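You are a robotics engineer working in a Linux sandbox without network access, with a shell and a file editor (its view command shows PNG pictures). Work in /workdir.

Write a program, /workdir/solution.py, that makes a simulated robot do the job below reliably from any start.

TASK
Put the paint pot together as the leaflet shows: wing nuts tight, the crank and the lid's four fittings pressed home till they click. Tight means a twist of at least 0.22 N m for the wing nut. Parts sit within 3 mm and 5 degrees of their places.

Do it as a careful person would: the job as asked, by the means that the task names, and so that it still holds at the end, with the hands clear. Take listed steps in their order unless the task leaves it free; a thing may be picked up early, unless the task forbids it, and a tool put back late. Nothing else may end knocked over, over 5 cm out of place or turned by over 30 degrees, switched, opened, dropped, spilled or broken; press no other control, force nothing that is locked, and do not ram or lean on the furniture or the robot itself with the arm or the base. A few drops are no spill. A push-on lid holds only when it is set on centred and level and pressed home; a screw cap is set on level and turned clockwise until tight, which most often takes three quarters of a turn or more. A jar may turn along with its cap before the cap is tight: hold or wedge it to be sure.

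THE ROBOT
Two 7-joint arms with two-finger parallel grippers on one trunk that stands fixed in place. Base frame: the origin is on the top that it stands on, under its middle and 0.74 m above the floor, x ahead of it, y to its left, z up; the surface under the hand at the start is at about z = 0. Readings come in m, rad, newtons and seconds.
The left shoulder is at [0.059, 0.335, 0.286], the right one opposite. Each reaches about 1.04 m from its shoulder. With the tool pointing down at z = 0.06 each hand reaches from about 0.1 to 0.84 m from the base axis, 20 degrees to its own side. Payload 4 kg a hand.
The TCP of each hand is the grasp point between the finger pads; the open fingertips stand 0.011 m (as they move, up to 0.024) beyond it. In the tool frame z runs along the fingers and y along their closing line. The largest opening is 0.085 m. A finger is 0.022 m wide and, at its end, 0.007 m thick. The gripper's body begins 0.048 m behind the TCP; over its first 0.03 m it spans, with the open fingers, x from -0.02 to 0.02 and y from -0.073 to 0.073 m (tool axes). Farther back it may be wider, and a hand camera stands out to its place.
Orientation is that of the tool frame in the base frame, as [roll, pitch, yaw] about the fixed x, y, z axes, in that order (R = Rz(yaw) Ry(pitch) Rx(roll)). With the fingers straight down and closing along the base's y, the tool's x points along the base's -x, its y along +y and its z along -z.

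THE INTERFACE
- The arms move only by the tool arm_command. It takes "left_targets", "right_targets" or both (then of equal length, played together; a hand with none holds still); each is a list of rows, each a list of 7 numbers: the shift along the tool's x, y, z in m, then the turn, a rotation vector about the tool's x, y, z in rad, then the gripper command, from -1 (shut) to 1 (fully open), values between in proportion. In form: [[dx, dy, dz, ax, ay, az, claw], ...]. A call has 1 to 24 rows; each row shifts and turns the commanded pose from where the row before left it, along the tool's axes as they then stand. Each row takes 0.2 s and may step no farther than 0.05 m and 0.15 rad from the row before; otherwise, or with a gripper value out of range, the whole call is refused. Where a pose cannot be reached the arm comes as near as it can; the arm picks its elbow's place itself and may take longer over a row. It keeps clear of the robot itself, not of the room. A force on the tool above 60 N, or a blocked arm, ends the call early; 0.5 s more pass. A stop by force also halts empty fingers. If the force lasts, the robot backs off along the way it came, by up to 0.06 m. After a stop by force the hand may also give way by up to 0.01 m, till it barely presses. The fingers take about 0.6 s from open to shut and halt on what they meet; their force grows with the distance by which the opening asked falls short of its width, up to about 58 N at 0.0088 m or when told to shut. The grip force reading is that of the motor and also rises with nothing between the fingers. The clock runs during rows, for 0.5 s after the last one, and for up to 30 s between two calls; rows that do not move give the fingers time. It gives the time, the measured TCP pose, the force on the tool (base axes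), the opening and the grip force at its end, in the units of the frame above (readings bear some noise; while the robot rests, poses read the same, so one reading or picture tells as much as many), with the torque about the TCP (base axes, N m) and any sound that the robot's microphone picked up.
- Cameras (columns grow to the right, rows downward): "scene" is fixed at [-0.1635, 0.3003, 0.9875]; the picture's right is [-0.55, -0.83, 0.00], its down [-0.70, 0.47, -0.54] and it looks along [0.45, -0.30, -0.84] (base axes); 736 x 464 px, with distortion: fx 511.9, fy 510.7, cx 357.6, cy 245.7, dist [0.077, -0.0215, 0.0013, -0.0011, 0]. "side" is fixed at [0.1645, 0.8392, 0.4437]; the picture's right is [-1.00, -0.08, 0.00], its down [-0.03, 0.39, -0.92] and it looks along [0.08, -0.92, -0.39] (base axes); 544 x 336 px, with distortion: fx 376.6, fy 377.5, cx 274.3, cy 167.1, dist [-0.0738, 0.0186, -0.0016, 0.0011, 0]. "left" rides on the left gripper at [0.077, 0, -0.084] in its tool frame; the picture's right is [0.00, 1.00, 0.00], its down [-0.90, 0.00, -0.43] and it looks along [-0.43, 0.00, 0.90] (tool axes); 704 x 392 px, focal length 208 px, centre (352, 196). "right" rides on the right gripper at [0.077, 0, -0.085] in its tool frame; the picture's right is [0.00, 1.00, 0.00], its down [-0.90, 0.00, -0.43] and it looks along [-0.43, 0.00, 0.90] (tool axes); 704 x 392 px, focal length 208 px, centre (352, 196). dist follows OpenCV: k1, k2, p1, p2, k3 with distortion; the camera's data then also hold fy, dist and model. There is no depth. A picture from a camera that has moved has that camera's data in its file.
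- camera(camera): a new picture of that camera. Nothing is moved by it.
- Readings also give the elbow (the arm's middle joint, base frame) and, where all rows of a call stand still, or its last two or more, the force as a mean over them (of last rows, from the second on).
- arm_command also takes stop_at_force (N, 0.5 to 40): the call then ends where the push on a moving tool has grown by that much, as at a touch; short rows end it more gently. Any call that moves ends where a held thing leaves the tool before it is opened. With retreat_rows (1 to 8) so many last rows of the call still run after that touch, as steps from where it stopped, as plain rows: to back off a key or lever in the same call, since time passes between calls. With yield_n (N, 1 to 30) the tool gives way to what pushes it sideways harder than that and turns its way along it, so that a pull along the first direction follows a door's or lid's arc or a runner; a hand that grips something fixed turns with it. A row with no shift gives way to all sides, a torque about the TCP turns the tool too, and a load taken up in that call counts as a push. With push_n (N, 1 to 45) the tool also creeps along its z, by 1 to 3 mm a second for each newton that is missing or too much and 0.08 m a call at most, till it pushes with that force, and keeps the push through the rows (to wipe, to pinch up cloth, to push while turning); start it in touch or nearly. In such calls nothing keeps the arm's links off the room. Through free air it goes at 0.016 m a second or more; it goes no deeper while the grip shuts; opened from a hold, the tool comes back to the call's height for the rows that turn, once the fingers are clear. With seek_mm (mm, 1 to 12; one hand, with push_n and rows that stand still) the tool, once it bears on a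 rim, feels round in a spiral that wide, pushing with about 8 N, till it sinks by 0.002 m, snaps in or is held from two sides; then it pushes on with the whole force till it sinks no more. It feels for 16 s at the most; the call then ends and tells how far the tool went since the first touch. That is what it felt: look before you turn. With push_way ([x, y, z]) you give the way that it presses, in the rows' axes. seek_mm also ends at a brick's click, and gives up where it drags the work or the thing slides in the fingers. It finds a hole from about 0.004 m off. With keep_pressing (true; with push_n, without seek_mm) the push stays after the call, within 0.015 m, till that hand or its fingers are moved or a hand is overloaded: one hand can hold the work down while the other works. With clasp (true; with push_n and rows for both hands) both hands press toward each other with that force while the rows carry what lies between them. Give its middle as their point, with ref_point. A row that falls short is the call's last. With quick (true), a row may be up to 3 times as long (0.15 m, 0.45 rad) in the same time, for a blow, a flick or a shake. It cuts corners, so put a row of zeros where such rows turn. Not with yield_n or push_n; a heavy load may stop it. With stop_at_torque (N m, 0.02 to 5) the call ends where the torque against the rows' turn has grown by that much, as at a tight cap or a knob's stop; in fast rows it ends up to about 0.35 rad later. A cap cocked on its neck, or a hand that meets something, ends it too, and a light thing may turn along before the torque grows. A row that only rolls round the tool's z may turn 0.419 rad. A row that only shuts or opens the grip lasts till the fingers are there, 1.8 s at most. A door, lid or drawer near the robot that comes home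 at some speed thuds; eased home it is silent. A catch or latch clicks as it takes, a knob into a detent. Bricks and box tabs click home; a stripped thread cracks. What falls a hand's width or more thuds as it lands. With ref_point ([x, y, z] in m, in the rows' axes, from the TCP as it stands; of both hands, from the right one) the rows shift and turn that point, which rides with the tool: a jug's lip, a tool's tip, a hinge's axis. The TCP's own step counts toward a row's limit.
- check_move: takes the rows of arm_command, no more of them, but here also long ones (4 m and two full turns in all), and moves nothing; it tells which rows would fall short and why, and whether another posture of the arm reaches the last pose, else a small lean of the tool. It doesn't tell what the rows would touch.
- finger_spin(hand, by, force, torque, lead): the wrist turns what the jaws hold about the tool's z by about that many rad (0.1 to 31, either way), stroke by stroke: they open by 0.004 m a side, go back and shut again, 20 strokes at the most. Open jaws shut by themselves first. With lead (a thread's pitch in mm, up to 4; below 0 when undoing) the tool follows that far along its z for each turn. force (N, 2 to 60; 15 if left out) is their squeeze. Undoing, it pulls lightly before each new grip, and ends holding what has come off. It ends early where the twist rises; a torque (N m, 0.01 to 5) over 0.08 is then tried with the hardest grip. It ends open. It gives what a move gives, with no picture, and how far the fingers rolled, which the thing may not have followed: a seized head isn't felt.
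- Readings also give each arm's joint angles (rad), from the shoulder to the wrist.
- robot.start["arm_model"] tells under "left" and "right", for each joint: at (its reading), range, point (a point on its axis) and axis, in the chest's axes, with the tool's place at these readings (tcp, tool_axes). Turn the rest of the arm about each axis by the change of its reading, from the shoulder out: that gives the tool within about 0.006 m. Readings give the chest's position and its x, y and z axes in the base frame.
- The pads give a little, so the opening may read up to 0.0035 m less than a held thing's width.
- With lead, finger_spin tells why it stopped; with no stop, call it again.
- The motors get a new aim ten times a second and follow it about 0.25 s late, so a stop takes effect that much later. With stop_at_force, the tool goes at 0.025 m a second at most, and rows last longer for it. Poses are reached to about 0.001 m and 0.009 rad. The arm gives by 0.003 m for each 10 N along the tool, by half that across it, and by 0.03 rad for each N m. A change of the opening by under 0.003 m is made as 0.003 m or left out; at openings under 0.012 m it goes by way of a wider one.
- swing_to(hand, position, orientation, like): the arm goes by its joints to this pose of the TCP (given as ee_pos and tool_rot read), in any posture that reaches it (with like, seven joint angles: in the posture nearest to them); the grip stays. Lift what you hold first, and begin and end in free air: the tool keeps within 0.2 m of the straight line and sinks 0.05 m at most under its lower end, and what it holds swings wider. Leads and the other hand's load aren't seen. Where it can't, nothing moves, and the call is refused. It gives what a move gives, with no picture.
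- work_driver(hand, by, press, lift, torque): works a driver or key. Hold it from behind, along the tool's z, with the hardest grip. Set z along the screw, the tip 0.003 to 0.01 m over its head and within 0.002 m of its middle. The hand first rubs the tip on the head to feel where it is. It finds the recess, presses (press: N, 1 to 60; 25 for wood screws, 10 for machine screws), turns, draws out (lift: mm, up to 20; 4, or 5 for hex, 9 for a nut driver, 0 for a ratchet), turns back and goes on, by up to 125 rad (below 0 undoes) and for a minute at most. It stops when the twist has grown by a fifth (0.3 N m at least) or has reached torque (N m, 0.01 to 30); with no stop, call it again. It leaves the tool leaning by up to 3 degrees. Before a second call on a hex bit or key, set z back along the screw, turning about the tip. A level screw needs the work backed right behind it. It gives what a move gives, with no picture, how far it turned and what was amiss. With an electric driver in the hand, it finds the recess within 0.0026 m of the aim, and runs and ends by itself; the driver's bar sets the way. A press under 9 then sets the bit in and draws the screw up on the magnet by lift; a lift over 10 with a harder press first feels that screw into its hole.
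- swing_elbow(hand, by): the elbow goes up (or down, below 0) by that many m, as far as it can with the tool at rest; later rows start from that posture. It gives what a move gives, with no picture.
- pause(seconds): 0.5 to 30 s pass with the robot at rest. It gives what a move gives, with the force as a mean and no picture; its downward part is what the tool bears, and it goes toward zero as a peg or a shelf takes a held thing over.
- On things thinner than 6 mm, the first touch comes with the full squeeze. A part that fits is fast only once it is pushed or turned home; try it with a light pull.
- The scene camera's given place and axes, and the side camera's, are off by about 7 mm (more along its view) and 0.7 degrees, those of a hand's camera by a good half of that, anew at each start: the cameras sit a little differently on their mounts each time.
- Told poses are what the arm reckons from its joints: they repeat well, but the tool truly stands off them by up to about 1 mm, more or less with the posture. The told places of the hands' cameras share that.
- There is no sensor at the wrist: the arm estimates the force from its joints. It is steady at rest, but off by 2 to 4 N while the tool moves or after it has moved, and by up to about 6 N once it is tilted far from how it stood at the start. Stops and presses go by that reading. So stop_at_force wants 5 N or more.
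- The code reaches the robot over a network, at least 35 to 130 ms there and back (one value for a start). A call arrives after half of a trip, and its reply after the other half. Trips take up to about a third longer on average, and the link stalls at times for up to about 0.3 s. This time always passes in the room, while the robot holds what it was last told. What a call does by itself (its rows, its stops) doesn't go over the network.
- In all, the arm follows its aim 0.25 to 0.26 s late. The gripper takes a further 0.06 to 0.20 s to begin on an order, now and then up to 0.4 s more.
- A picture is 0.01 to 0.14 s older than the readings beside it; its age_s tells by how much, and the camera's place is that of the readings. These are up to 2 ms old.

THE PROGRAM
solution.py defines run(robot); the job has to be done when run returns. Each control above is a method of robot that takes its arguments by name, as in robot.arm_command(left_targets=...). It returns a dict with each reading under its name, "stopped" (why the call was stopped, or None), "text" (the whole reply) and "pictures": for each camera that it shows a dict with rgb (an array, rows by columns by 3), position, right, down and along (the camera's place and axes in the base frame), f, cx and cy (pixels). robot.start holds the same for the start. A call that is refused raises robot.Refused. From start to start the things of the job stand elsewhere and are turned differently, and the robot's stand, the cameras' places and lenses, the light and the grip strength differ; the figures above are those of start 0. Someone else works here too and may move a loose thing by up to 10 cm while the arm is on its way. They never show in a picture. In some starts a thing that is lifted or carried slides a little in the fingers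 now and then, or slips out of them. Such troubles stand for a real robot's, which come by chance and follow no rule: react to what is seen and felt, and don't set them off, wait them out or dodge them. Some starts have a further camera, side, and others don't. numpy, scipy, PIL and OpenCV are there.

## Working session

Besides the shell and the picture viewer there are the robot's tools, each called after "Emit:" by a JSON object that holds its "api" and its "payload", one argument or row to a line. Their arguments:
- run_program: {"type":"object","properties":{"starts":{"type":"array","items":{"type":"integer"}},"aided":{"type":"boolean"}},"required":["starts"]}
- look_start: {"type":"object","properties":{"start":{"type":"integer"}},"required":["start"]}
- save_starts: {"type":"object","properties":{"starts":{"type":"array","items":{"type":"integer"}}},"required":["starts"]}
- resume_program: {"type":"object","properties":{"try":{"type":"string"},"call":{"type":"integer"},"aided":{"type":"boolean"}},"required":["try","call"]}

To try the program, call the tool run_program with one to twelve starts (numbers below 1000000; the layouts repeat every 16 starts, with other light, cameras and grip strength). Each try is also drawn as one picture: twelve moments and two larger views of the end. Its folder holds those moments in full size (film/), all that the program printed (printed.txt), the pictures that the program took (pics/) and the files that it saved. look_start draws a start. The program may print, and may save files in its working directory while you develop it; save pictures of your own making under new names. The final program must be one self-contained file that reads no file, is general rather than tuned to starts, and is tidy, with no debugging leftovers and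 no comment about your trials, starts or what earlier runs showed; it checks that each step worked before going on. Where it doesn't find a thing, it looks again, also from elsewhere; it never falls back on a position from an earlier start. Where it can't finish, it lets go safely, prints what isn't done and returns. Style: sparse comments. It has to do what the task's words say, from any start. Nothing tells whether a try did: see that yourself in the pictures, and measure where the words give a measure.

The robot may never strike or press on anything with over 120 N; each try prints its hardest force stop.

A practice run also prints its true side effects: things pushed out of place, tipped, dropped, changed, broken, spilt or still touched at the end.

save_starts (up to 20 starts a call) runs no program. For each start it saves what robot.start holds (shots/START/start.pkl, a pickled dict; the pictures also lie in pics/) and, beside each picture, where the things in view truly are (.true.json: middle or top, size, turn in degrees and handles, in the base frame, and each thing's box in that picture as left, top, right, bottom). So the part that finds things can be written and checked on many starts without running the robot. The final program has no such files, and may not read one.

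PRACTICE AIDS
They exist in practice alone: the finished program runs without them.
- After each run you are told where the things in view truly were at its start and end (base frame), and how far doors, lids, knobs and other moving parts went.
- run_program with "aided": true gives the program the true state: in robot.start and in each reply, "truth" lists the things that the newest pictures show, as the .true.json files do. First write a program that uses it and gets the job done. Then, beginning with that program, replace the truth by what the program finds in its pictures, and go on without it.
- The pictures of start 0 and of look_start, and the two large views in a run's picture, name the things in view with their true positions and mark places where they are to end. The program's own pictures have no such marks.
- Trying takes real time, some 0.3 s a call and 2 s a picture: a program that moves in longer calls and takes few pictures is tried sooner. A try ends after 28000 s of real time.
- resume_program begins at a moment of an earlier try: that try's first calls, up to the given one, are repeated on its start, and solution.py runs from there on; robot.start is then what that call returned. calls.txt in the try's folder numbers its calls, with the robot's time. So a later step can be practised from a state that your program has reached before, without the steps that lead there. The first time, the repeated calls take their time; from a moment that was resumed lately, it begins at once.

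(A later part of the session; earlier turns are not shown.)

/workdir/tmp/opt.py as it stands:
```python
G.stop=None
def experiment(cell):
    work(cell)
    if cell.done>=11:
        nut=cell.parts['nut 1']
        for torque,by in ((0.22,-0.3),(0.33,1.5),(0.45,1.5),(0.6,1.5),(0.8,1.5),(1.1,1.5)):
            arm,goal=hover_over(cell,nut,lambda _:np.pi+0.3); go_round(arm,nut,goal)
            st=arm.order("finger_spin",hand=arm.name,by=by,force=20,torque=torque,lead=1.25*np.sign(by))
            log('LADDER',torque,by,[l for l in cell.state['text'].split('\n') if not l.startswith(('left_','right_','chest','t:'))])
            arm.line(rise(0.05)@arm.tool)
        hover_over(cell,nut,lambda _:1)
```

```bash
cd /workdir; cat src/a_geometry.py src/b_models.py
```

```text
"""Puts the paint pot together in the order of the leaflet."""
from contextlib import suppress
from functools import lru_cache, partial, reduce
from itertools import product
from types import SimpleNamespace

import cv2
import numpy as np
from scipy.linalg import block_diag
from scipy.ndimage import gaussian_filter1d
from scipy.spatial.transform import Rotation

MM = 0.001
DEG = np.pi / 180
X, Y, Z = range(3)
UP = np.array([0.0, 0.0, 1.0])
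norm, inv = np.linalg.norm, np.linalg.inv


class Setback(Exception):
    """A step went wrong in a way that another try may mend."""


class Lost(Setback):
    """A part wasn't found anywhere."""


class NoWay(Setback):
    """An arm found no free way to a posture."""


# ---------------------------------------------------------------- geometry

def shift(offset):
    offset = np.asarray(offset, float)
    pose = np.tile(np.eye(4), offset.shape[:-1] + (1, 1))
    pose[..., :3, 3] = offset
    return pose


def rise(height):
    return shift(np.multiply.outer(height, UP))


def spin(axis, angle):
    angle = np.asarray(angle, float)
    pose = np.tile(np.eye(4), angle.shape + (1, 1))
    i, j = (axis + 1) % 3, (axis + 2) % 3
    pose[..., i, i] = pose[..., j, j] = np.cos(angle)
    pose[..., j, i], pose[..., i, j] = np.sin(angle), -np.sin(angle)
    return pose


def screw(step):
    """The pose of a shift (first three numbers) and a rotation vector (last three)."""
    pose = shift(step[:3])
    pose[:3, :3] = Rotation.from_rotvec(step[3:]).as_matrix()
    return pose


def unscrew(pose):
    return np.r_[pose[:3, 3], Rotation.from_matrix(pose[:3, :3]).as_rotvec()]


def apply(pose, points):
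    return points @ np.swapaxes(pose[..., :3, :3], -1, -2) + pose[..., None, :3, 3]


def between(start, end, count):
    step = unscrew(inv(start) @ end)
    return np.array([start @ screw(step * share) for share in np.linspace(0, 1, count)])


def aimed(origin, direction):
    """A pose at origin whose z points along direction."""
    x, y, z = direction
    return shift(origin) @ spin(Z, np.arctan2(y, x)) @ spin(Y, np.arctan2(np.hypot(x, y), z))


def heading(pose):
    return np.arctan2(pose[1, 0], pose[0, 0])


def levelled(pose, height):
    return shift([*pose[:2, 3], height]) @ spin(Z, heading(pose))


def lean(pose):
    return np.arccos(np.clip(pose[..., 2, 2], -1, 1))


def wrap(angle):
    return (angle + np.pi) % (2 * np.pi) - np.pi


def circle(count):
    return np.arange(count) * 2 * np.pi / count


def prism_faces(rim, half):
    """Outward normals and offsets of an upright prism's faces, the two caps last."""
    sides = np.roll(rim, -1, 0) - rim
    normals = sides[:, ::-1] * [1, -1] / norm(sides, axis=1)[:, None]
    return (np.vstack([np.c_[normals, np.zeros(len(rim))], UP, -UP]),
            np.r_[(normals * rim).sum(1), half, half])


def crossing(normals, offsets, start, rays):
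    """Where rays enter and leave a convex solid, in ray lengths."""
    slopes = rays @ normals.T + 1e-12
    lengths = (offsets - normals @ start) / slopes
    return np.where(slopes < 0, lengths, 0).max(1), np.where(slopes > 0, lengths, 1).min(1)


class Piece:
    """A prism of one tone, round (outline: radius) or convex, perhaps bored. Sizes in mm."""

    def __init__(self, tone, outline, bottom, top, at=(0, 0), bore=0, frame=np.eye(4)):
        self.tone, self.bore, self.half, self.lowest = tone, bore * MM, (top - bottom) / 2 * MM, bottom == 0
        self.frame = frame @ shift(np.r_[at, (bottom + top) / 2] * MM)
        self.inverse = inv(self.frame)
        self.round = np.isscalar(outline)
        if self.round:
            self.radius = outline * MM
            angles = circle(24 if outline < 12 else 72)
            rim = self.radius * np.c_[np.cos(angles), np.sin(angles)]
        else:
            rim = np.array(outline) * MM
        self.normals, self.offsets = prism_faces(rim, self.half)
        self.corners = apply(self.frame, np.array(
            [(x, y, z) for z in (-self.half, self.half) for x, y in rim]))
        self.middle = self.corners.mean(0)
        self.reach = norm(self.corners - self.middle, axis=1).max()

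    def distance(self, points):
        local = apply(self.inverse, points)
        radial = np.hypot(local[:, 0], local[:, 1])
        side = radial - self.radius if self.round else (local @ self.normals[:-2].T - self.offsets[:-2]).max(1)
        if self.bore:
            side = np.maximum(side, self.bore - radial)
        cap = np.abs(local[:, 2]) - self.half
        return (np.hypot(np.maximum(side, 0), np.maximum(cap, 0))
                + np.minimum(np.maximum(side, cap), 0))

    def blocks(self, eye, points):
        """Which of the points it hides from the eye."""
        start = apply(self.inverse, eye[None])[0]
        rays = apply(self.inverse, points) - start
        enter, leave = crossing(self.normals, self.offsets - 0.0002, start, rays)
        if not self.bore:
            return enter < leave
        first, last = crossing(self.normals[:-2], self.bore + 0.0002, start, rays)
        return (enter < leave) & ((enter < first) | (leave > last))

    def skin(self):
        rims = self.corners.reshape(2, -1, 3)[:, ::2 if self.round else 1]
        return np.linspace(rims[0], rims[1], 2 + int(self.half / 0.008)).reshape(-1, 3)


def box(tone, x, y, z, **options):
    return Piece(tone, [(x[0], y[0]), (x[1], y[0]), (x[1], y[1]), (x[0], y[1])], *z, **options)


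def rod(start, end, radius):
    line = np.subtract(end, start)
    return Piece(None, radius / MM, 0, norm(line) / MM, frame=aimed(start, line))


class Body:
    """Pieces that move together. Its pose is None while it isn't known where it is.

    Marks only show on it. Rests are the ways in which it lies, as a tip and a roll in degrees.
    """

    def __init__(self, name, pieces, pose=None, marks=(), rests=((0, 0),), round_=False):
        self.name, self.pieces, self.pose, self.marks, self.round = name, pieces, pose, list(marks), round_
        self.corners = np.vstack([piece.corners for piece in pieces])
        self.middle = (self.corners.min(0) + self.corners.max(0)) / 2
        self.reach = norm(self.corners - self.middle, axis=1).max()
        self.bounds = np.array([p.middle for p in pieces]), np.array([p.reach for p in pieces])
        turns = [spin(Y, tip * DEG) @ spin(Z, roll * DEG) for tip, roll in rests]
        self.rests = [shift(-apply(turn, self.middle[None])[0] * [1, 1, 0] - UP * apply(turn, self.corners)[:, 2].min())
                      @ turn for turn in turns]

    def centre(self, pose=None):
        return apply(self.pose if pose is None else pose, self.middle[None])[0]


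def distances(bodies, points, radii=0.0, limit=0.05):
    """Room between spheres and the nearest of the bodies, up to limit."""
    flat = points.reshape(-1, 3)
    radii = np.broadcast_to(radii, points.shape[:-1]).ravel()
    room = np.full(len(flat), limit)
    low, high = flat.min(0), flat.max(0)
    slack = radii.max() + limit
    for body in bodies:
        centre = body.centre()
        if norm(centre - np.clip(centre, low, high)) > body.reach + slack:
            continue
        local = apply(inv(body.pose), flat)
        square = (local * local).sum(1)
        for piece in body.pieces:
            apart = square - 2 * local @ piece.middle + piece.middle @ piece.middle
            near = np.flatnonzero(apart < (piece.reach + radii + limit) ** 2)
            if len(near):
                room[near] = np.minimum(room[near], piece.distance(local[near]) - radii[near])
    return room.reshape(points.shape[:-1])


def in_line_of_sight(centres, radii, eye, points):
    """For each point and each sphere, whether the line from the eye to the point meets it."""
    rays, centres = points - eye, centres - eye
    lengths = norm(rays, axis=1)[:, None]
    along = rays @ centres.T / lengths
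    nearest = np.clip(along, 0, lengths)
    return (centres * centres).sum(1) - 2 * nearest * along + nearest ** 2 < radii ** 2


def hidden(bodies, eye, points):
    """Which of the points lie behind one of the bodies."""
    result = np.zeros(len(points), bool)
    for body in bodies:
        start, local = apply(inv(body.pose), eye[None])[0], apply(inv(body.pose), points)
        near = in_line_of_sight(*body.bounds, start, local)
        for k in np.flatnonzero(near.any(0)):
            asked = near[:, k] & ~result
            result[asked] = body.pieces[k].blocks(start, local[asked])
    return result


# ---------------------------------------------------------------- the things (sizes in mm)

STUDS = [76 * np.array([np.cos(a * DEG), np.sin(a * DEG)]) for a in (180, 55, -55)]
PORTS = {"black": (46, 0), "white": (-1.6, 44.1), "red": (-36.2, 24.8), "blue": (-23, -39.8)}
WING = [(6.6, 2), (17, 6), (18.6, 18), (16.2, 21.5), (9, 21.5), (6.3, 12)]
HOLDERS = {"pot": (0, 0, 12), "lid": (60, 230, 22), "gasket": (-70, -330, 22), "tube": (85, -340, 12),
           "washer 1": (-125, 150, 21), "washer 2": (-125, 205, 21), "washer 3": (-125, 260, 21)}
SMALL_KINDS = ["stirrer", "tube", "coupler", "valve", "gauge", "crank", "nut"]
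BOARD_TOP = 0.012
DOWN = spin(Y, np.pi)


class Part(Body):
    """A loose thing. Its origin is the middle of its underside as it stands in the pot.

    A hold is a tool pose at the point between the pads, a width, and how far the two contacts lie
    to either side of the closing line.
    """

    def __init__(self, name, pieces, holds=(), round_=True, **options):
        super().__init__(name, pieces, round_=round_, **options)
        self.holds, self.kind = holds, name.split()[0]
        self.skin = np.vstack([piece.skin() for piece in pieces])
        self.seat = self.last = None
        self.turns, self.tight = 0.0, False


def hole(radius, height, at=(0, 0)):
    return Piece("hole", radius, height - 0.01, height, at)


def hold(point, width, direction, spread=0):
    return shift(np.array(point) * MM) @ spin(Z, direction - np.pi / 2) @ DOWN, width * MM, spread


def across(height, width):
    return [hold((0, 0, height), width, a) for a in circle(24)]


def by_wall(radius, height, width):
    return [hold((radius * np.cos(a), radius * np.sin(a), height), width, a + turn)
            for a in circle(24) for turn in (0, np.pi)]


def both_ways(point, width, skews=(0,)):
    return [hold(point, width * np.cos(a * DEG), a * DEG + turn, max(width / 2 * np.sin(abs(a) * DEG) - 1.5, 0))
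            for a in skews for turn in (0, np.pi)]


def end_to_end(length, spread=0):
    return [(rise(length / 2 * MM) @ spin(X, turn), length * MM, spread) for turn in (np.pi / 2, -np.pi / 2)]


def tipped(*angles):
    return [(angle, 0) for angle in angles]


def make_parts():
    parts = [
        Part("pot", [Piece("grey", 88, 94, 100, bore=57), Piece(None, 62, 10, 94, bore=57),
                     Piece(None, 73, 0, 14, bore=57)] + [Piece("steel", 3.8, 100, 132, at) for at in STUDS],
             round_=False),
        Part("lid", [Piece("grey", 88, 0, 6), Piece("grey", 14.8, 6, 36, bore=4.2)]
             + [Piece(tone, 9.2, 6, 16, at, 4.3) for tone, at in PORTS.items()],
             across(28, 30), marks=[hole(4.4, 6, at) for at in STUDS], round_=False),
        Part("liner", [Piece("white", 55, 0, 97, bore=52), Piece(None, 52, 0, 4)], by_wall(53, 93, 4),
             marks=[Piece("grey", 36, 4, 8, bore=31.5), Piece("white", 53.5, 95, 96)], rests=tipped(0, 90)),
        Part("stirrer", [Piece("steel", 30, 0, 12, bore=27), Piece("steel", 4, 0, 154)], across(144, 8),
             rests=tipped(0, 100)),
        Part("gasket", [Piece("blue", 67, 0, 6, bore=55)], by_wall(61, 3, 12)),
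        Part("tube", [Piece("steel", 4, 0, 90), Piece("white", 9, 90, 108), Piece("steel", 5, 108, 120)],
             across(101, 18), rests=tipped(0, 87)),
        Part("coupler", [Piece("brass", 4, 0, 12), Piece("blue", 9, 12, 30), Piece("brass", 5, 30, 42)],
             across(24, 18), rests=tipped(90, 0)),
        Part("valve", [Piece("brass", 4, 0, 12), Piece("brass", 6.7, 12, 27), Piece("red", 8.5, 27, 38)],
             across(32, 17), rests=tipped(86, 0, 180)),
        Part("gauge", [Piece("brass", 4, 0, 12), Piece("brass", 7, 12, 24), Piece("black", 20, 24, 40)],
             across(33, 40), marks=[Piece("white", 18.4, 39.99, 40)], rests=tipped(0, 58, 90, 180)),
        Part("crank", [Piece("black", 10, 0, 19), box("black", (0, 43), (-6.3, 6.3), (12, 18.5)),
                       Piece("wood", 8, 18.5, 42, (36, 0))],
             both_ways((36, 0, 33), 16), round_=False, rests=[(90, 90), (90, -90), (0, 0), (20, 0), (153, 0)]),
    ]
    wings = [Piece("brass", WING, -2, 2, frame=spin(Z, a) @ spin(X, np.pi / 2)) for a in (0, np.pi)]
    for number in (1, 2, 3):
        parts.append(Part(f"washer {number}", [Piece("white", 11, 0, 4, bore=4.5)], across(2, 22)))
        parts.append(Part(f"nut {number}", [Piece("brass", 7.8, 0, 10, bore=4), *wings],
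                          both_ways((0, 0, 17), 37.2, (0, 10, -10, 19, -19)) + end_to_end(21.5, 8), round_=False,
                          rests=[(90, 90), (90, 71), (90, 109), (116, 90), (0, 0)]))
    return {part.name: part for part in parts}


def make_bench():
    """The board with its holders and what stands round it, from where the pot first stands."""
    holders = [box("wood", (-18.5, 18.5), (-18.5, 18.5), (12, 61), at=(85, -340), bore=5),
               box("wood", (-38, 138), (367, 403), (12, 28)),
               box("wood", (-115, -95), (342, 350), (12, 34)), Piece("wood", 3.3, 12, 28, (-105, 382))]
    for y in (150, 205, 260):
        holders += [Piece("wood", 3.3, 12, 22, (-70, y)), Piece("wood", 7, 12, 21, (-125, y)),
                    Piece("wood", 3.3, 21, 28, (-125, y))]
    holders += [box("wood", (x - 4, x + 4), (-400, -260), (12, 22)) for x in (-100, -40)]
    holders += [box("wood", (0, 120), (y - 4, y + 4), (12, 22)) for y in (180, 280)]
    slope = shift([0.186, 0, 0.012]) @ spin(Y, 36 * DEG)
    bench = Body("bench", holders + [
        box(None, (-170, 390), (-505, 475), (-50, 12)),
        box(None, (0, 300), (-212, 212), (0, 330), frame=slope),
        box(None, (370, 900), (-1000, 1000), (0, 60)),
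        box(None, (415, 900), (-1000, 1000), (0, 1500)),
        box(None, (-900, 900), (-900, -560), (0, 1500))])
    bench.rests = [np.eye(4)]
    return bench


def make_stand():
    pieces = [box(None, (-1000, 1000), (-1000, 1000), (-100, 0)), Piece(None, 52, 0, 110),
              box(None, (-95, 85), (-40, 40), (95, 155)), rod((0.012, 0, 0.1), (-0.176, 0, 0.8), 0.035)]
    return Body("stand", pieces + [Piece(None, 55, 0, 345, (60, y)) for y in (330, -330)], np.eye(4))
```

```bash
cd /workdir; echo "G.stop=None" > tmp/opt.py; cp -r src bak/src_ctx7a; cat src/d_arm.py src/d_plan.py
```

```text
# ---------------------------------------------------------------- the arms

LINKS = 0.4208, 0.3143, 0.3095
LIMITS = np.array([3.05, 2.2, 3.05, 2.53, 3.05, 2.04, 3.05])
SWIVELS = np.repeat([0, 15, -15, 30, -30, 50, -50, 70, -70], 2) * DEG
WRIST_SIDES = np.tile([1, -1], len(SWIVELS) // 2)
WIDEST = 0.0853
LENS = shift([0.077, 0, -0.0845]) @ spin(Y, -25.5 * DEG)


def fingertip(gap):
    """How far the fingertips stand beyond the TCP."""
    return np.sqrt(0.0575 ** 2 - (gap / 2 - 0.0057) ** 2) - 0.033


@lru_cache(maxsize=None)
def hand_spheres(gap_mm):
    """The hand, with camera and wrist, as centres and radii in the tool frame."""
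    inner, tip = gap_mm / 2, fingertip(gap_mm * MM) / MM
    knuckle = inner + 25.5, tip - 51
    finger = [(x, inner + 3.75, tip - z, 3.75) for x in (-7.2, -2.4, 2.4, 7.2)
              for z in range(4, 35, 5)]
    finger += [(x, inner + y, tip, 0) for x in (-11, 11) for y in (0, 7.5)]
    for start, end, xs, radius in (((inner + 8, tip - 34), knuckle, (-6, 6), 7.5),
                                   (knuckle, (62, -63.5 - 0.28 * gap_mm), (-6, 6), 8),
                                   ((inner + 7.5, tip - 44.5), (13, -77.5), (-13, 0, 13), 6.5)):
        finger += [(x, y, z, radius) for x in xs for y, z in np.linspace(start, end, 4)]
    rest = [(0, y, -81, 20) for y in (-25, 0, 25)]
    rest += [(26 * np.cos(a), 26 * np.sin(a), -90, 13) for a in circle(8)]
    rest += [(0, 0, -112, 40), (0, 0, -135, 40), (-46, 0, -92, 18), (-46, 0, -112, 18)]
    rest += [(82, 0, -94, 23), (55, 0, -100, 15)] + [(68, y, -160, 25) for y in (-28, 0, 28)]
    rest += [(0, 0, z, 52) for z in (-175, -210, -245, -280)]
    spheres = np.vstack([finger, np.array(finger) * [1, -1, 1, 1], rest]) * MM
    return spheres[:, :3], spheres[:, 3]


def tip_room(bodies, tools, gap, thickness=0.0):
    half = gap / 2 + thickness
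    corners = np.array(list(product((-0.011, 0.011), (-half, half), [fingertip(gap)])))
    return distances(bodies, apply(tools, corners), limit=0.005).min(-1)


def hand_room(bodies, tools, gap, limit=0.05):
    centres, radii = hand_spheres(round(gap / MM))
    return distances(bodies, apply(tools, centres), radii, limit).min(-1)


class Arm:
    def __init__(self, cell, name):
        self.cell, self.name = cell, name
        self.side = 1 if name == "left" else -1
        self.signs = np.array([-1, 1, 1, 1, 1, 1, 1] if name == "left" else [1, 1, -1, 1, -1, 1, -1])
        self.shoulder = np.array([0.06, 0.33 * self.side, 0.286])
        self.aim, self.claw = self.tool, 1.0
        self.load = self.grip = self.width = self.origin = None
        self.troubles, self.barred = 0, []
        self.mount = np.zeros(6)
        resting = shift([0.38, 0.4 * self.side, 0.46]) @ DOWN
        self.home = self.solve(resting[None])[0, 0]
        links = self.as_body(self.home, resting).pieces[:3]
        self.at_home = Body(name, links + [Piece(None, 110, -190, 25, frame=resting)], np.eye(4))

    @property
    def other(self):
        return self.cell.arms[self.side > 0]

    def reading(self, what):
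        return np.array(self.cell.state[f"{self.name}_{what}"])

    @property
    def joints(self):
        return self.reading("joint angles") * self.signs

    @property
    def gap(self):
        return float(self.reading("finger_gap"))

    @property
    def tool(self):
        pose = shift(self.reading("ee_pos"))
        pose[:3, :3] = Rotation.from_euler("xyz", self.reading("tool_rot")).as_matrix()
        return pose

    def forward(self, joints):
        """Elbow, wrist and tool pose."""
        q = np.moveaxis(joints, -1, 0)
        elbow = shift(self.shoulder) @ spin(Z, q[0]) @ spin(Y, q[1]) @ rise(LINKS[0])
        wrist = elbow @ spin(Z, q[2]) @ spin(Y, q[3]) @ rise(LINKS[1])
        tool = wrist @ spin(Z, q[4]) @ spin(Y, q[5]) @ spin(Z, q[6] + np.pi) @ rise(LINKS[2])
        return elbow[..., :3, 3], wrist[..., :3, 3], tool

    def solve(self, tools):
        """Joint angles for each elbow swivel and wrist side (first axis) and each tool pose."""
        wrist = tools[:, :3, 3] - LINKS[2] * tools[:, :3, 2] - self.shoulder
        span = norm(wrist, axis=1)[:, None]
        along = wrist / span
        upward = UP - along * along[:, 2:]
        upward /= norm(upward, axis=1)[:, None]
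        foot = np.minimum((LINKS[0] ** 2 - LINKS[1] ** 2 + span ** 2) / (2 * span), LINKS[0])
        swivel = SWIVELS[:, None, None]
        elbow = foot * along + np.sqrt(LINKS[0] ** 2 - foot ** 2) * (
            np.cos(swivel) * upward + np.sin(swivel) * np.cross(along, upward))
        side = np.where((elbow * wrist)[..., :2].sum(-1) < 0, -1, 1)
        q1 = np.arctan2(side * elbow[..., 1], side * elbow[..., 0])
        q2 = side * np.arctan2(np.hypot(elbow[..., 0], elbow[..., 1]), elbow[..., 2])
        upper = spin(Z, q1) @ spin(Y, q2)
        fore = ((wrist - elbow)[..., None, :] @ upper[..., :3, :3])[..., 0, :]
        q3 = np.arctan2(fore[..., 1], fore[..., 0])
        q4 = np.arctan2(np.hypot(fore[..., 0], fore[..., 1]), fore[..., 2])
        left = np.swapaxes(upper @ spin(Z, q3) @ spin(Y, q4), -1, -2)[..., :3, :3] @ tools[:, :3, :3]
        side = WRIST_SIDES[:, None]
        q5 = np.arctan2(side * left[..., 1, 2], side * left[..., 0, 2])
        q6 = side * np.arccos(np.clip(left[..., 2, 2], -1, 1))
        q7 = np.arctan2(-side * left[..., 2, 1], side * left[..., 2, 0])
        joints = np.stack([q1, q2, q3, q4, q5, q6, q7], -1)
        joints[:, span[:, 0] > LINKS[0] + LINKS[1] - 0.015] = 9
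        return joints

    def as_body(self, joints, tool):
        elbow, wrist, _ = self.forward(joints)
        hand = [box(None, *spans, frame=tool) for spans in (
            ((-13, 13), (-55, 55), (-40, 25)), ((-65, 45), (-75, 75), (-135, -35)), ((40, 105), (-55, 55), (-190, -70)))]
        return Body(self.name, [rod(self.shoulder, elbow + 0.15 * (elbow - self.shoulder), 0.07),
                                rod(elbow, wrist + 0.2 * (wrist - elbow), 0.065),
                                rod(wrist, tool[:3, 3] - 0.1 * tool[:3, 2], 0.055), *hand], np.eye(4))

    def obstacles(self, without=(), now=False):
        """What this arm must keep off. An idle other arm counts as gone home, unless asked as of now."""
        other = self.other
        limb = other.as_body(other.joints, other.tool) if now or other.load else other.at_home
        return self.cell.known([self.load, *without]) + [limb]

    def spheres(self):
        """Centres and radii that stand in for the arm in pictures."""
        elbow, wrist, _ = self.forward(self.joints)
        centres, radii = hand_spheres(round(self.gap / MM))
        links = np.vstack([np.linspace(self.shoulder, elbow, 8), np.linspace(elbow, wrist, 7)])
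        return np.vstack([apply(self.tool, centres), links]), np.r_[radii, np.full(len(links), 0.055)]

    def picture(self):
        shot = self.cell.robot.camera(camera=self.name)["pictures"][self.name]
        return Picture(self, shot, [np.concatenate(both) for both in zip(self.spheres(), self.other.spheres())])

    def link_room(self, bodies, joints):
        elbow, wrist, tool = self.forward(joints)
        upper = np.linspace(0.45 * self.shoulder + 0.55 * elbow, elbow, 3, axis=-2)
        fore = np.linspace(elbow, wrist, 5, axis=-2)[..., 1:, :]
        hand = apply(tool, np.array([[0, 0, -0.02], [0.03, 0, -0.1], [0.02, 0, -0.18]]))
        folded = norm(upper[..., None, :] - hand[..., None, :, :], axis=-1).min((-1, -2)) - 0.15
        return np.minimum(distances(bodies, np.concatenate([upper, fore], -2), 0.066).min(-1), folded)

    def posture(self, paths, costs=0.0, haste=0.15, avoid=()):
        """Picks the tool path, and the posture at its start, that the arm follows most easily."""
        paths = np.asarray(paths)
        joints = self.solve(paths.reshape(-1, 4, 4)).reshape(len(SWIVELS), *paths.shape[:2], 7)
        spare = (LIMITS - np.abs(joints)).min((2, 3))
        jumps = np.abs(np.diff(joints, axis=2)).max((2, 3), initial=0)
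        cost = (costs + (np.abs(SWIVELS) + 0.3 * (WRIST_SIDES < 0))[:, None]
                + 3 * np.maximum(0.5 - spare, 0) + 4 * np.maximum(0.45 - np.abs(joints[..., 5]).min(2), 0)
                + 0.15 * np.abs(joints[..., 4]).max(2) + haste * np.abs(joints[:, :, 0] - self.joints).max(2))
        for barred in self.barred:
            spare[np.abs(joints[:, :, 0] - barred)[..., :5].max(2) < 0.45] = 0
        usable = np.argwhere((spare > 0.12) & (jumps < 0.7))
        usable = usable[np.argsort(cost[tuple(usable.T)])]
        bodies = self.obstacles() + list(avoid)
        for first in range(0, len(usable), 30):
            batch = usable[first:first + 30]
            room = self.link_room(bodies, joints[tuple(batch.T)]).min(1)
            for option, index in batch[room > 0.02][:1]:
                return SimpleNamespace(arm=self, cost=cost[option, index], index=index,
                                       joints=joints[option, index, 0], path=paths[index])
        return None

    def room(self, bodies, joints):
        model_error = self.tool[:3, 3] - self.forward(self.joints)[2][:3, 3]
        nearness = np.exp(-norm(joints - self.joints, axis=1))
        tools = shift(np.outer(nearness, model_error)) @ self.forward(joints)[2]
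        room = np.minimum(self.link_room(bodies, joints), hand_room(bodies, tools, self.gap))
        if self.load:
            room = np.minimum(room, distances(bodies, apply(tools @ self.grip, self.load.skin)).min(-1))
        return room

    def route(self, goal):
        """Postures that lead to the goal, in swings that touch nothing."""
        start, bodies = self.joints, self.obstacles(now=True)
        ends = self.forward(np.array([start, goal]))[2]
        end_room = self.room(bodies, np.array([start, goal]))

        @lru_cache(maxsize=None)
        def toll(a, b):
            span = np.abs(np.subtract(b, a))
            joints = np.linspace(a, b, int(span @ [40, 40, 30, 30, 20, 20, 8]) + 2)
            track = self.forward(joints)[2][:, :3, 3]
            if (norm(track - np.linspace(track[0], track[-1], len(track)), axis=1).max() > 0.17
                    or track[:, 2].min() < min(track[0, 2], track[-1, 2]) - 0.04):
                return np.inf
            near_ends = end_room - 0.002 + 0.1 * norm(track[:, None] - ends[:, :3, 3], axis=2)
            room = self.room(bodies, joints)
            spare = room[room < near_ends.min(1)].min(initial=0.03)
            return 300 * (0.03 - spare) if spare > 0.01 else np.inf

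        def length(via):
            return np.abs(np.diff([start, *via, goal], axis=0)).max(1).sum() + 0.3 * len(via)

        if end_room[1] < 0.003:
            return None
        lifted = []
        for joints, tool in zip((start, goal), ends):
            options = self.solve(rise([0.04, 0.1, 0.18, 0.26]) @ tool)
            nearest = np.abs(options - joints).sum(2).argmin(0)
            lifted.append([q for q in options[nearest, range(4)] if (np.abs(q) < LIMITS - 0.05).all()])
        vias = [[]] + [[q] for q in lifted[0] + lifted[1]] + [list(pair) for pair in product(*lifted)]
        for _ in range(2):
            best, least = None, np.inf
            for via in sorted(vias, key=length):
                cost, stops = length(via), [tuple(q) for q in (start, *via, goal)]
                for leg in zip(stops, stops[1:]):
                    cost += toll(*leg) if cost < least else 0
                if cost < least:
                    best, least = via + [goal], cost
            if best:
                return best
            middles = (start + goal) / 2 + self.cell.random.normal(size=(60, 7)) * 0.4
            middles = middles[(np.abs(middles) < LIMITS - 0.1).all(1) & (middles[:, 3] > 0.3)]
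            vias = [via for middle in middles[self.room(bodies, middles) > 0.045]
                    for via in ([middle], lifted[0][1:2] + [middle] + lifted[1][1:2])]
        return None

    def order(self, control, aim=None, **arguments):
        """Gives the robot an order that ends at an aim; tells why it stopped early, if it did."""
        self.cell.state = getattr(self.cell.robot, control)(**arguments)
        self.aim = self.tool if aim is None or self.cell.state["stopped"] else aim
        return self.cell.state["stopped"]

    def rest(self, seconds=0.5):
        self.order("pause", self.aim, seconds=seconds)

    def check_load(self):
        if self.load and self.gap < 0.4 * self.width:
            part, self.load = self.load, None
            part.pose, part.last = None, self.tool[:3, 3]
            raise Setback(f"the {part.name} slipped out of the fingers")

    def halted(self, why):
        self.rest(1.0)
        self.check_load()
        self.cell.doubt = True
        raise Setback(f"the {self.name} arm was halted: {why}")

    def leg(self, goal, splits=3):
        """Swings straight to a posture, in shorter legs if the robot refuses a long one."""
        tool = self.forward(goal)[2]
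        try:
            stopped = self.order("swing_to", tool, hand=self.name, position=tool[:3, 3].tolist(),
                                 orientation=Rotation.from_matrix(tool[:3, :3]).as_euler("xyz").tolist(),
                                 like=(goal * self.signs).tolist())
        except self.cell.robot.Refused:
            log("REFUSED", splits)  #DEBUG
            return splits > 0 and self.leg((self.joints + goal) / 2, splits - 1) and self.leg(goal, splits - 1)
        if stopped:
            self.halted(stopped)
        return True

    def swing(self, goal):
        """Goes through free air to a posture."""
        for easings_left in (2, 1, 0):
            route = self.route(goal)
            if route and all(map(self.leg, route)):
                return
            if not easings_left or self.room(self.obstacles(now=True), self.joints[None])[0] > 0.045:
                break
            self.ease_off()
        self.barred.append(goal)
        log("no way", self.name, self.joints, goal)  #DEBUG
        raise NoWay(f"no free way for the {self.name} arm")

    def ease_off(self):
        """Draws the hand a little way off, to where it has most room."""
        ways = [UP, -self.tool[:3, 2], [0, self.side, 0.5], [1, 0, 0.5], [-1, 0, 0.5]]
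        paths = shift(np.multiply.outer(ways, [0.01, 0.025, 0.04]).swapaxes(1, 2)) @ self.tool
        room = hand_room(self.obstacles(now=True), paths, self.gap, 0.08).sum(1)
        self.line(paths[room.argmax(), -1], stop_at_force=12)

    def park(self):
        if np.abs(self.joints - self.home)[:6].max() > 0.15:
            self.swing(np.r_[self.home[:6], self.joints[6]])

    def travel(self, posture):
        try:
            if not self.other.load:
                self.other.park()
        except NoWay:
            self.park()
            self.other.park()
        self.swing(posture.joints)

    def rows(self, rows, **options):
        for first in range(0, len(rows), 24):
            batch = [[*map(float, row), self.claw] for row in rows[first:first + 24]]
            aim = reduce(np.matmul, map(screw, rows[first:first + 24]), self.aim)
            stopped = self.order("arm_command", aim, **{f"{self.name}_targets": batch}, **options)
            if stopped:
                return stopped
        return None

    def line(self, goal, step=0.03, **options):
        whole = unscrew(inv(self.aim) @ goal)
        path = between(self.aim, goal, int(max(norm(whole[:3]) / step, norm(whole[3:]) / 0.12)) + 2)
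        return self.rows([unscrew(inv(a) @ b) for a, b in zip(path, path[1:])], **options)

    def settle(self, goal, **options):
        for _ in range(3):
            stopped = self.line(goal, **options)
            miss = unscrew(inv(self.tool) @ goal)
            if stopped or norm(miss[:3]) > 0.01:
                self.halted(stopped or "it fell short")
            if norm(miss[:3]) < 0.0013 and norm(miss[3:]) < 0.014:
                break
            self.aim = self.tool

    def open_to(self, gap):
        self.claw = float(np.clip(2 * gap / WIDEST - 1, -1, 1))
        self.rows([np.zeros(6)])


# ---------------------------------------------------------------- choosing grasps

PAD_SPOTS = np.array(list(product((0, 3, -3, 5.5, -5.5, 7.5, -7.5), (13, 10, 7, 5, 3.5, 2.2))))
STEEPEST = 62 * DEG


def tilt(tools):
    return np.arccos(np.clip(-tools[..., 2, 2], -1, 1))


def grasps_at(part, frame, width, spread, pitch, target, arm):
    """The best places on the pads for a hold, each with an opening and a way in."""
    others = arm.obstacles([part])
    sideways, depth = PAD_SPOTS.T
    grasps = frame @ shift(np.c_[-sideways, 0 * depth, depth] * MM - fingertip(width) * UP)
    margin = np.minimum(11 - np.abs(sideways) - abs(spread * np.cos(pitch)),
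                        depth - abs(spread * np.sin(pitch)))
    floor = tip_room(others, part.pose @ grasps, width)
    seated = tip_room(others, rise(target.early) @ target.seats[::3, None] @ grasps, width, 0.01).max(0)
    costs = 4 / np.maximum(margin, 0.1) + np.abs(sideways) / 60 + 0.5 / depth + 0.2 * (floor < 0.001)
    fit = np.flatnonzero((margin > 1) & (floor > -0.0005) & (seated > 0.0005))
    fit = fit[np.argsort(costs[fit])][:12]
    if not len(fit):
        return []
    tools = part.pose @ grasps[fit]
    options = []
    ways = [UP, -tools[0, :3, 2]]
    if tilt(tools[0]) < 0.2 or distances(others, apply(shift(0.01 * ways[1]) @ part.pose, part.skin)).min() < 0:
        ways.pop()
    for (detour, way), side in product(enumerate(ways), (0.008, 0.004)):
        opening = width + 2 * side
        paths = shift(np.outer([0.085, 0.06, 0.04, 0.02, 0.007, 0], way)) @ tools[:, None]
        room = hand_room(others, paths, opening, 0.007)
        own = hand_room([part], paths[:, 3:], opening, 0.002).min(1)
        spare = room[:, :-1].min(1)
        cost = costs[fit] + 200 * np.maximum(0.006 - spare, 0) + 60 * (0.008 - side) + 0.3 * detour
        for k in np.flatnonzero((room[:, -1] > -0.0005) & (own > 0.001) & (spare > 0.0025)):
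            options.append(SimpleNamespace(cost=cost[k], grasp=grasps[fit[k]], width=width, opening=opening,
                                           path=paths[k, [0, 2, 5]], touch=floor[fit[k]] < 0.001))
        if options and spare.max() > 0.005:
            break
    return sorted(options, key=lambda option: option.cost)[:3]


def release_at(part, grasp, width, target, arm):
    """The best way to set a held part on one of the target's seats."""
    paths = rise(np.linspace(target.hover, target.early, 4)) @ (target.seats @ grasp)[:, None]
    costs = np.zeros(len(paths)) + target.costs
    free = np.flatnonzero((np.abs(arm.solve(paths[:, -1])) < LIMITS - 0.12).all(2).any(0))
    others = arm.obstacles([part])
    for gap in (width + 0.006, width):
        if not len(free):
            return None
        room = hand_room(others, np.concatenate([paths[free], rise(0.005) @ paths[free, -1:]], 1), gap, 0.007)
        spare = np.delete(room, 3, 1).min(1)
        costs[free] += 100 * np.maximum(0.006 - spare, 0)
        free = free[(room[:, 3] > 0.0005) & (spare > 0.0025)]
    posture = arm.posture(paths[free], costs[free]) if len(free) else None
    if posture:
        posture.seat = target.seats[free[posture.index]]
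    return posture


def plan_move(cell, part, target, enough=0.0):
    """An arm and a grasp that take the part from where it is to the target, or None."""
    pitches = circle(24)
    frames = np.concatenate([frame @ spin(Y, pitches) for frame, _, _ in part.holds])
    taken, put = part.pose @ frames, target.seats[0] @ frames
    skew = np.abs(taken[:, 2, 1])
    costs = 0.9 * (tilt(taken) ** 2 + tilt(put) ** 2) + 5 * skew + 0.1 * cell.random.random(len(frames))
    usable = np.flatnonzero((tilt(taken) < STEEPEST) & (tilt(put) < STEEPEST + 0.3) & (skew < 0.45))
    best = None
    for arm in sorted(cell.arms, key=lambda arm: norm(arm.shoulder - part.centre())) if len(usable) else ():
        reached = (np.abs(arm.solve(taken[usable] @ rise(-0.01))) < LIMITS - 0.1).all(2).any(0)
        for tried, k in enumerate(sorted(usable[reached], key=costs.__getitem__)[:200]):
            if best and best.cost < max(costs[k] + 1.2 + 0.04 * tried, enough):
                break
            for option in grasps_at(part, frames[k], *part.holds[k // 24][1:], pitches[k % 24], target, arm):
                option.cost += costs[k]
                pick = None if best and option.cost + 0.4 > best.cost else arm.posture([option.path])
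                if pick is None:
                    break
                place = release_at(part, option.grasp, option.width, target, arm)
                if place:
                    option.cost += pick.cost + place.cost
                    if best is None or option.cost < best.cost:
                        best = SimpleNamespace(**vars(option), arm=arm, pick=pick, place=place)
                    break
    return best
```

```bash
cd /workdir; cat src/e_cell.py
```

```text
# ---------------------------------------------------------------- looking about

SIGHT = LENS @ spin(Y, 15 * DEG)
SURVEY = [(0.36, 0.26), (0.2, 0.38), (0.2, 0.12), (0.36, -0.01), (0.2, -0.14), (0.38, -0.26), (0.2, -0.39), (0.38, -0.48)]
FLOORS = 0.0, BOARD_TOP
BASE_HEIGHTS = {"pot": BOARD_TOP, "lid": BOARD_TOP + 0.106}


class Cell:
    """What is known of the workplace, and the means to learn more."""

    def __init__(self, robot):
        self.robot, self.state = robot, robot.start
        self.random = np.random.default_rng(0)
        self.parts, self.bench, self.stand = make_parts(), make_bench(), make_stand()
        self.unexplored = Body("unexplored", [box(None, (0, 900), (-900, 900), (0, 190))], np.eye(4))
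        self.arms = [Arm(self, "left"), Arm(self, "right")]
        self.base, self.doubt, self.done = self.parts["pot"], False, 0

    def known(self, without=()):
        bodies = [self.stand, self.unexplored, self.bench, *self.parts.values()]
        return [body for body in bodies if body.pose is not None and body not in without]

    def loose(self):
        return [part for part in self.parts.values() if part.seat is None and part is not self.base]

    def fix(self, part):
        """From now on the part counts as one with the pot."""
        part.seat = inv(self.base.pose) @ part.pose

    def follow_base(self):
        for part in self.parts.values():
            if part.seat is not None:
                part.pose = self.base.pose @ part.seat

    def rebase(self, base):
        members = [part for part in self.parts.values() if part not in self.loose() and part is not base]
        self.base, base.seat = base, None
        for part in members:
            self.fix(part)

    def viewpoint(self, arm, points, distance, seen, steepest, turning, avoid):
        """The posture from which an arm's camera best sees the points from a new side."""
        target = points.mean(0)
        slants, azimuths = np.array([(0, 0)] + list(product(np.arange(20, steepest + 1, 20) * DEG, circle(12)))).T
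        eyes = shift(target) @ spin(Z, azimuths) @ spin(Y, slants) @ rise(distance) @ DOWN
        bodies = arm.obstacles()
        solid = [body for body in bodies[:-1] if distances([body], points, limit=0.01).max() > 0.001]
        covered = np.array([hidden(solid, eye, points) for eye in eyes[:, :3, 3]])
        if arm.other.load:
            covered |= [in_line_of_sight(*arm.other.spheres(), eye, points).any(1) for eye in eyes[:, :3, 3]]
        costs = 5 * covered.mean(1) + 0.5 * np.abs(slants - (steepest - 40) * DEG * 2)
        for picture in seen:
            way = target - picture.pose[:3, 3]
            costs += 3 * np.maximum(1.1 - np.arccos(np.abs(eyes[:, :3, 2] @ way / norm(way)).clip(0, 1)), 0)
        tools = (eyes[:, None] @ spin(Z, circle(12)) @ inv(SIGHT)).reshape(-1, 4, 4)
        costs = np.repeat(costs, 12) + 2 * norm(tools[:, :3, 3] - arm.tool[:3, 3], axis=1)
        costs += 0.2 * self.random.random(len(costs))
        for picture in seen:
            costs += turning * np.maximum(tools[:, :3, 1] @ picture.pose[:3, 0], 0)
        free = hand_room(bodies + avoid, tools, arm.gap, 0.03) > 0.025
        return arm.posture(tools[free, None], costs[free], haste=0.6, avoid=avoid) if free.any() else None

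    def glance(self, points, distance, seen=(), arms=None, steepest=40, turning=0.0, avoid=()):
        """Takes a picture of the points with a hand's camera."""
        for _ in range(5):
            best = None
            for farther, arm in product((0, 0.03, 0.07, 0.12, 0.2), arms or self.arms):
                if best is None or best.cost > 4.5 + 12 * farther + turning or best.farther == farther:
                    view = self.viewpoint(arm, points, distance + farther, seen, steepest, turning, list(avoid))
                    if view and (best is None or view.cost + 12 * farther < best.cost):
                        best, best.cost, best.farther = view, view.cost + 12 * farther, farther
            if best is None:
                break
            with suppress(NoWay):
                best.arm.travel(best)
                best.arm.rest()
                log("glance", best.arm.name, "cost %.1f" % best.cost, "dist %.2f" % norm((best.arm.tool @ LENS)[:3, 3] - points.mean(0)))  #DEBUG
                return best.arm.picture()
        raise Setback("no view of the place")

    def look_at(self, centre, distance, spread=0.01, count=2):
        points = centre + spread * np.array([[0, 0, 0], [1, 0, 0], [-1, 0, 0], [0, 1, 0], [0, -1, 0]])
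        pictures = []
        for _ in range(count):
            pictures.append(self.glance(points, distance, pictures))
        return pictures

    def survey(self, jitter=0.0):
        """Pictures of the whole top from above."""
        pictures = []
        for spot in SURVEY:
            arm = self.arms[spot[1] < 0]
            eye = shift(np.r_[spot, 0.33] + jitter * self.random.uniform(-1, 1, 3) * [1, 0.5, 0.3])
            yaws = np.array([0, 25, -25, 50, -50, 90, -90]) * DEG
            tools = eye @ spin(Z, yaws - arm.side * np.pi / 2) @ DOWN @ inv(SIGHT)
            free = hand_room(arm.obstacles(), tools, arm.gap) > 0.02
            posture = arm.posture(tools[free, None], 2 * np.abs(yaws[free])) if free.any() else None
            try:
                if posture:
                    arm.travel(posture)
                    pictures.append(arm.picture())
            except Setback as setback:
                print(setback)
        if len(pictures) < 4:
            raise Setback("too little of the top was seen")
        return pictures

    def sort_out(self, parts, pictures, centre=None, reach=1.0):
        """Finds parts on the top, the large ones first, within reach of a centre."""
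        corners = apply(self.bench.pose, np.array([[-0.4, -0.57, 0], [0.3, 0.575, 0]]))[:, :2]
        centre = corners.mean(0) if centre is None else centre[:2]
        low, high = np.clip([centre - reach, centre + reach], *corners)
        search = Search(pictures, low, np.maximum(high, low + 0.05), self.known(parts))
        for kinds in (["pot"], ["lid", "gasket"], ["liner"], ["washer"], SMALL_KINDS):
            group = [part for part in parts if part.kind in kinds]
            parts = [part for part in parts if part not in group]
            identify(group, search, self.known(group + parts), FLOORS)
            search.leave_out([part for part in group if part.pose is not None])
            for part in group:  #DEBUG
                report(self, part, "sorted", part.pose is not None and part.option.match)  #DEBUG

    def explore(self):
        """Finds the board and the parts, and how the cameras sit on the hands."""
        bench, lid, pot = self.bench, self.parts["lid"], self.parts["pot"]
        pictures = self.survey()
        for jitter in (0.05, 0.08, 0):
            guesses = Search(pictures, (0.0, -0.66), (0.62, 0.5), [self.stand]).guesses(bench, 0, 0.0, [0.0])
            if guesses:
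                bench.pose = guesses[0][1]
                fit({bench: slack(5, 0.5, 0.1, 1)}, pictures, [])
                for name, place in HOLDERS.items():
                    self.parts[name].pose = bench.pose @ shift(np.array(place) * MM)
                slacks = {bench: slack(5, 0.5, 0.1, 1), lid: slack(5, 1, 0.5, 3), pot: slack(5, 0.5, 0.1, 1)}
                fit(slacks, pictures, self.known([self.unexplored]), (8, 5, 3, 2, 1), mounts=True)
                bench.pose = levelled(bench.pose, 0.0)
                log("bench", bench.pose[:3, 3], agreement(bench, pictures, [])[0])  #DEBUG
                if agreement(bench, pictures, [])[0] > 0.3:
                    break
            if not jitter:
                raise Setback("the board wasn't found")
            pictures = self.survey(jitter)
        self.unexplored.pose = None
        self.sort_out(list(self.parts.values()), pictures)
        for part in (pot, lid):
            if part.pose is None:
                self.locate(part)
        close = []
        for arm in self.arms[::-1]:
            seen = []
            for _ in range(4):
                seen.append(self.glance(lid.centre()[None], 0.21, seen, [arm], turning=4))
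            close += seen
        pot.pose = self.by_studs(pot.pose, pictures + close)
        slacks = {lid: slack(5, 1, 0.5, 3), pot: slack(5, 1, 0.2, 2)}
        fit(slacks, close, self.known(), (8, 5, 3, 2, 1, 1), mounts=True)
        fit({bench: slack(5, 0.5, 0.1, 1)}, pictures, self.known())
        bench.pose = levelled(bench.pose, 0.0)
        for part in self.known([self.stand, bench, lid]):
            fit({part: slack(4, 2, 0.1 / part.reach)}, pictures, self.known())
        for part in self.known([self.stand, bench]):  #DEBUG
            report(self, part, "explored", agreement(part, pictures, self.known())[0])  #DEBUG

    def by_studs(self, pose, pictures):
        """The pot's pose, turned so that its studs stand where they are seen."""
        pot = self.parts["pot"]
        return best_turn(Body("studs", pot.pieces[3:]), pose, circle(240), pictures, self.known([pot]))

    def confirm(self, part, pictures):
        """Sharpens a part's pose; tells whether every picture that shows it bears that out."""
        if part.pose is None:
            return False
        known = self.known()
        match = polish(part, pictures, known, self.random)
        if part.kind == "pot":
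            part.pose = self.by_studs(part.pose, pictures)
        lay_down(part, pictures, known, FLOORS + (HOLDERS.get(part.name, (0, 0, 0))[2] * MM,))
        singles = [agreement(part, [picture], known) for picture in pictures]
        shown = [single for single, share in singles if share > 0.25]
        report(self, part, "confirm", match, np.round(singles, 2).tolist())  #DEBUG
        return match > PLAIN and len(shown) > 1 and min(shown) > 0.75 * PLAIN

    def recognise(self, part, pictures):
        """Finds a part in close pictures, where it was thought to be or near there."""
        centre = part.centre()
        for other in self.loose():
            if other is not part and other.pose is not None and norm(other.centre() - centre) < 0.06 + other.reach:
                earlier = other.pose
                fit({other: slack(3, 2, 0.15 / other.reach)}, pictures, self.known(), (4, 2, 1))
                match, share = agreement(other, pictures, self.known())
                if match < 0.55 or share < 0.4:
                    other.pose = earlier
        earlier = part.pose
        self.sort_out([part], pictures, centre, 0.03 + part.reach)
        if part.pose is None:
            part.pose = earlier
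        if self.confirm(part, pictures):
            return True
        part.pose = None
        self.sort_out([part], pictures, centre, 0.13 + part.reach)
        return self.confirm(part, pictures)

    def hunt(self, part, everywhere):
        """Looks for a part round where it was last, or over the whole top."""
        if everywhere or part.last is None:
            pictures = self.survey(0.05)
            return self.sort_out([part] if part is self.base else self.loose(), pictures)
        pictures = self.look_at(part.last * [1, 1, 0] + 0.03 * UP, 0.3, 0.09, 3)
        self.sort_out([part], pictures, part.last, 0.3)
        if part.pose is None and part is not self.base:
            middle = self.base.centre()[:2]
            search = Search(pictures, middle - 0.12, middle + 0.12, [self.bench])
            tops = [0.1, 0.106, 0.012] if self.base.kind == "pot" else [0.006]
            identify([part], search, self.known(), self.base.pose[2, 3] + np.array(tops))

    def locate(self, part):
        """Measures where a part is, from close by."""
        for attempt in range(4):
            if part.pose is None:
                self.hunt(part, everywhere=attempt > 1)
            if part.pose is not None:
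                part.last = part.centre()
                if self.recognise(part, self.look_at(part.last, 0.13 + 1.1 * part.reach, 0.5 * part.reach)):
                    return
                part.pose = None
        raise Lost(f"the {part.name} wasn't found")

    def measure_base(self, pictures):
        """Refits the pot, or its lid once that is on; tells whether the pictures bear it out."""
        base, earlier = self.base, self.base.pose
        base.pose = levelled(earlier, BASE_HEIGHTS[base.kind])
        fit({base: slack(2, 0.3, 0.3, 1)}, pictures, self.known(), (5, 3, 2, 1, 1))
        match, share = agreement(base, pictures, self.known())
        report(self, base, "base", match, share)  #DEBUG
        if match < 0.42:
            base.pose = earlier
        self.follow_base()
        self.doubt = match < 0.42
        return not self.doubt

    def locate_base(self):
        """Measures the pot afresh from close by."""
        members = [part for part in self.parts.values() if part.seat is not None]
        pictures = self.look_at(self.base.centre(), 0.22, 0.05)
        if not self.measure_base(pictures):
            earlier = self.base.pose
            for part in members:
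                part.pose = None
            try:
                search = Search(pictures, earlier[:2, 3] - 0.2, earlier[:2, 3] + 0.2, [self.bench])
                identify([self.base], search, [], [BASE_HEIGHTS[self.base.kind]])
                if not self.confirm(self.base, pictures):
                    self.base.pose = earlier
                    raise Setback("the pot wasn't found")
            finally:
                self.follow_base()
```

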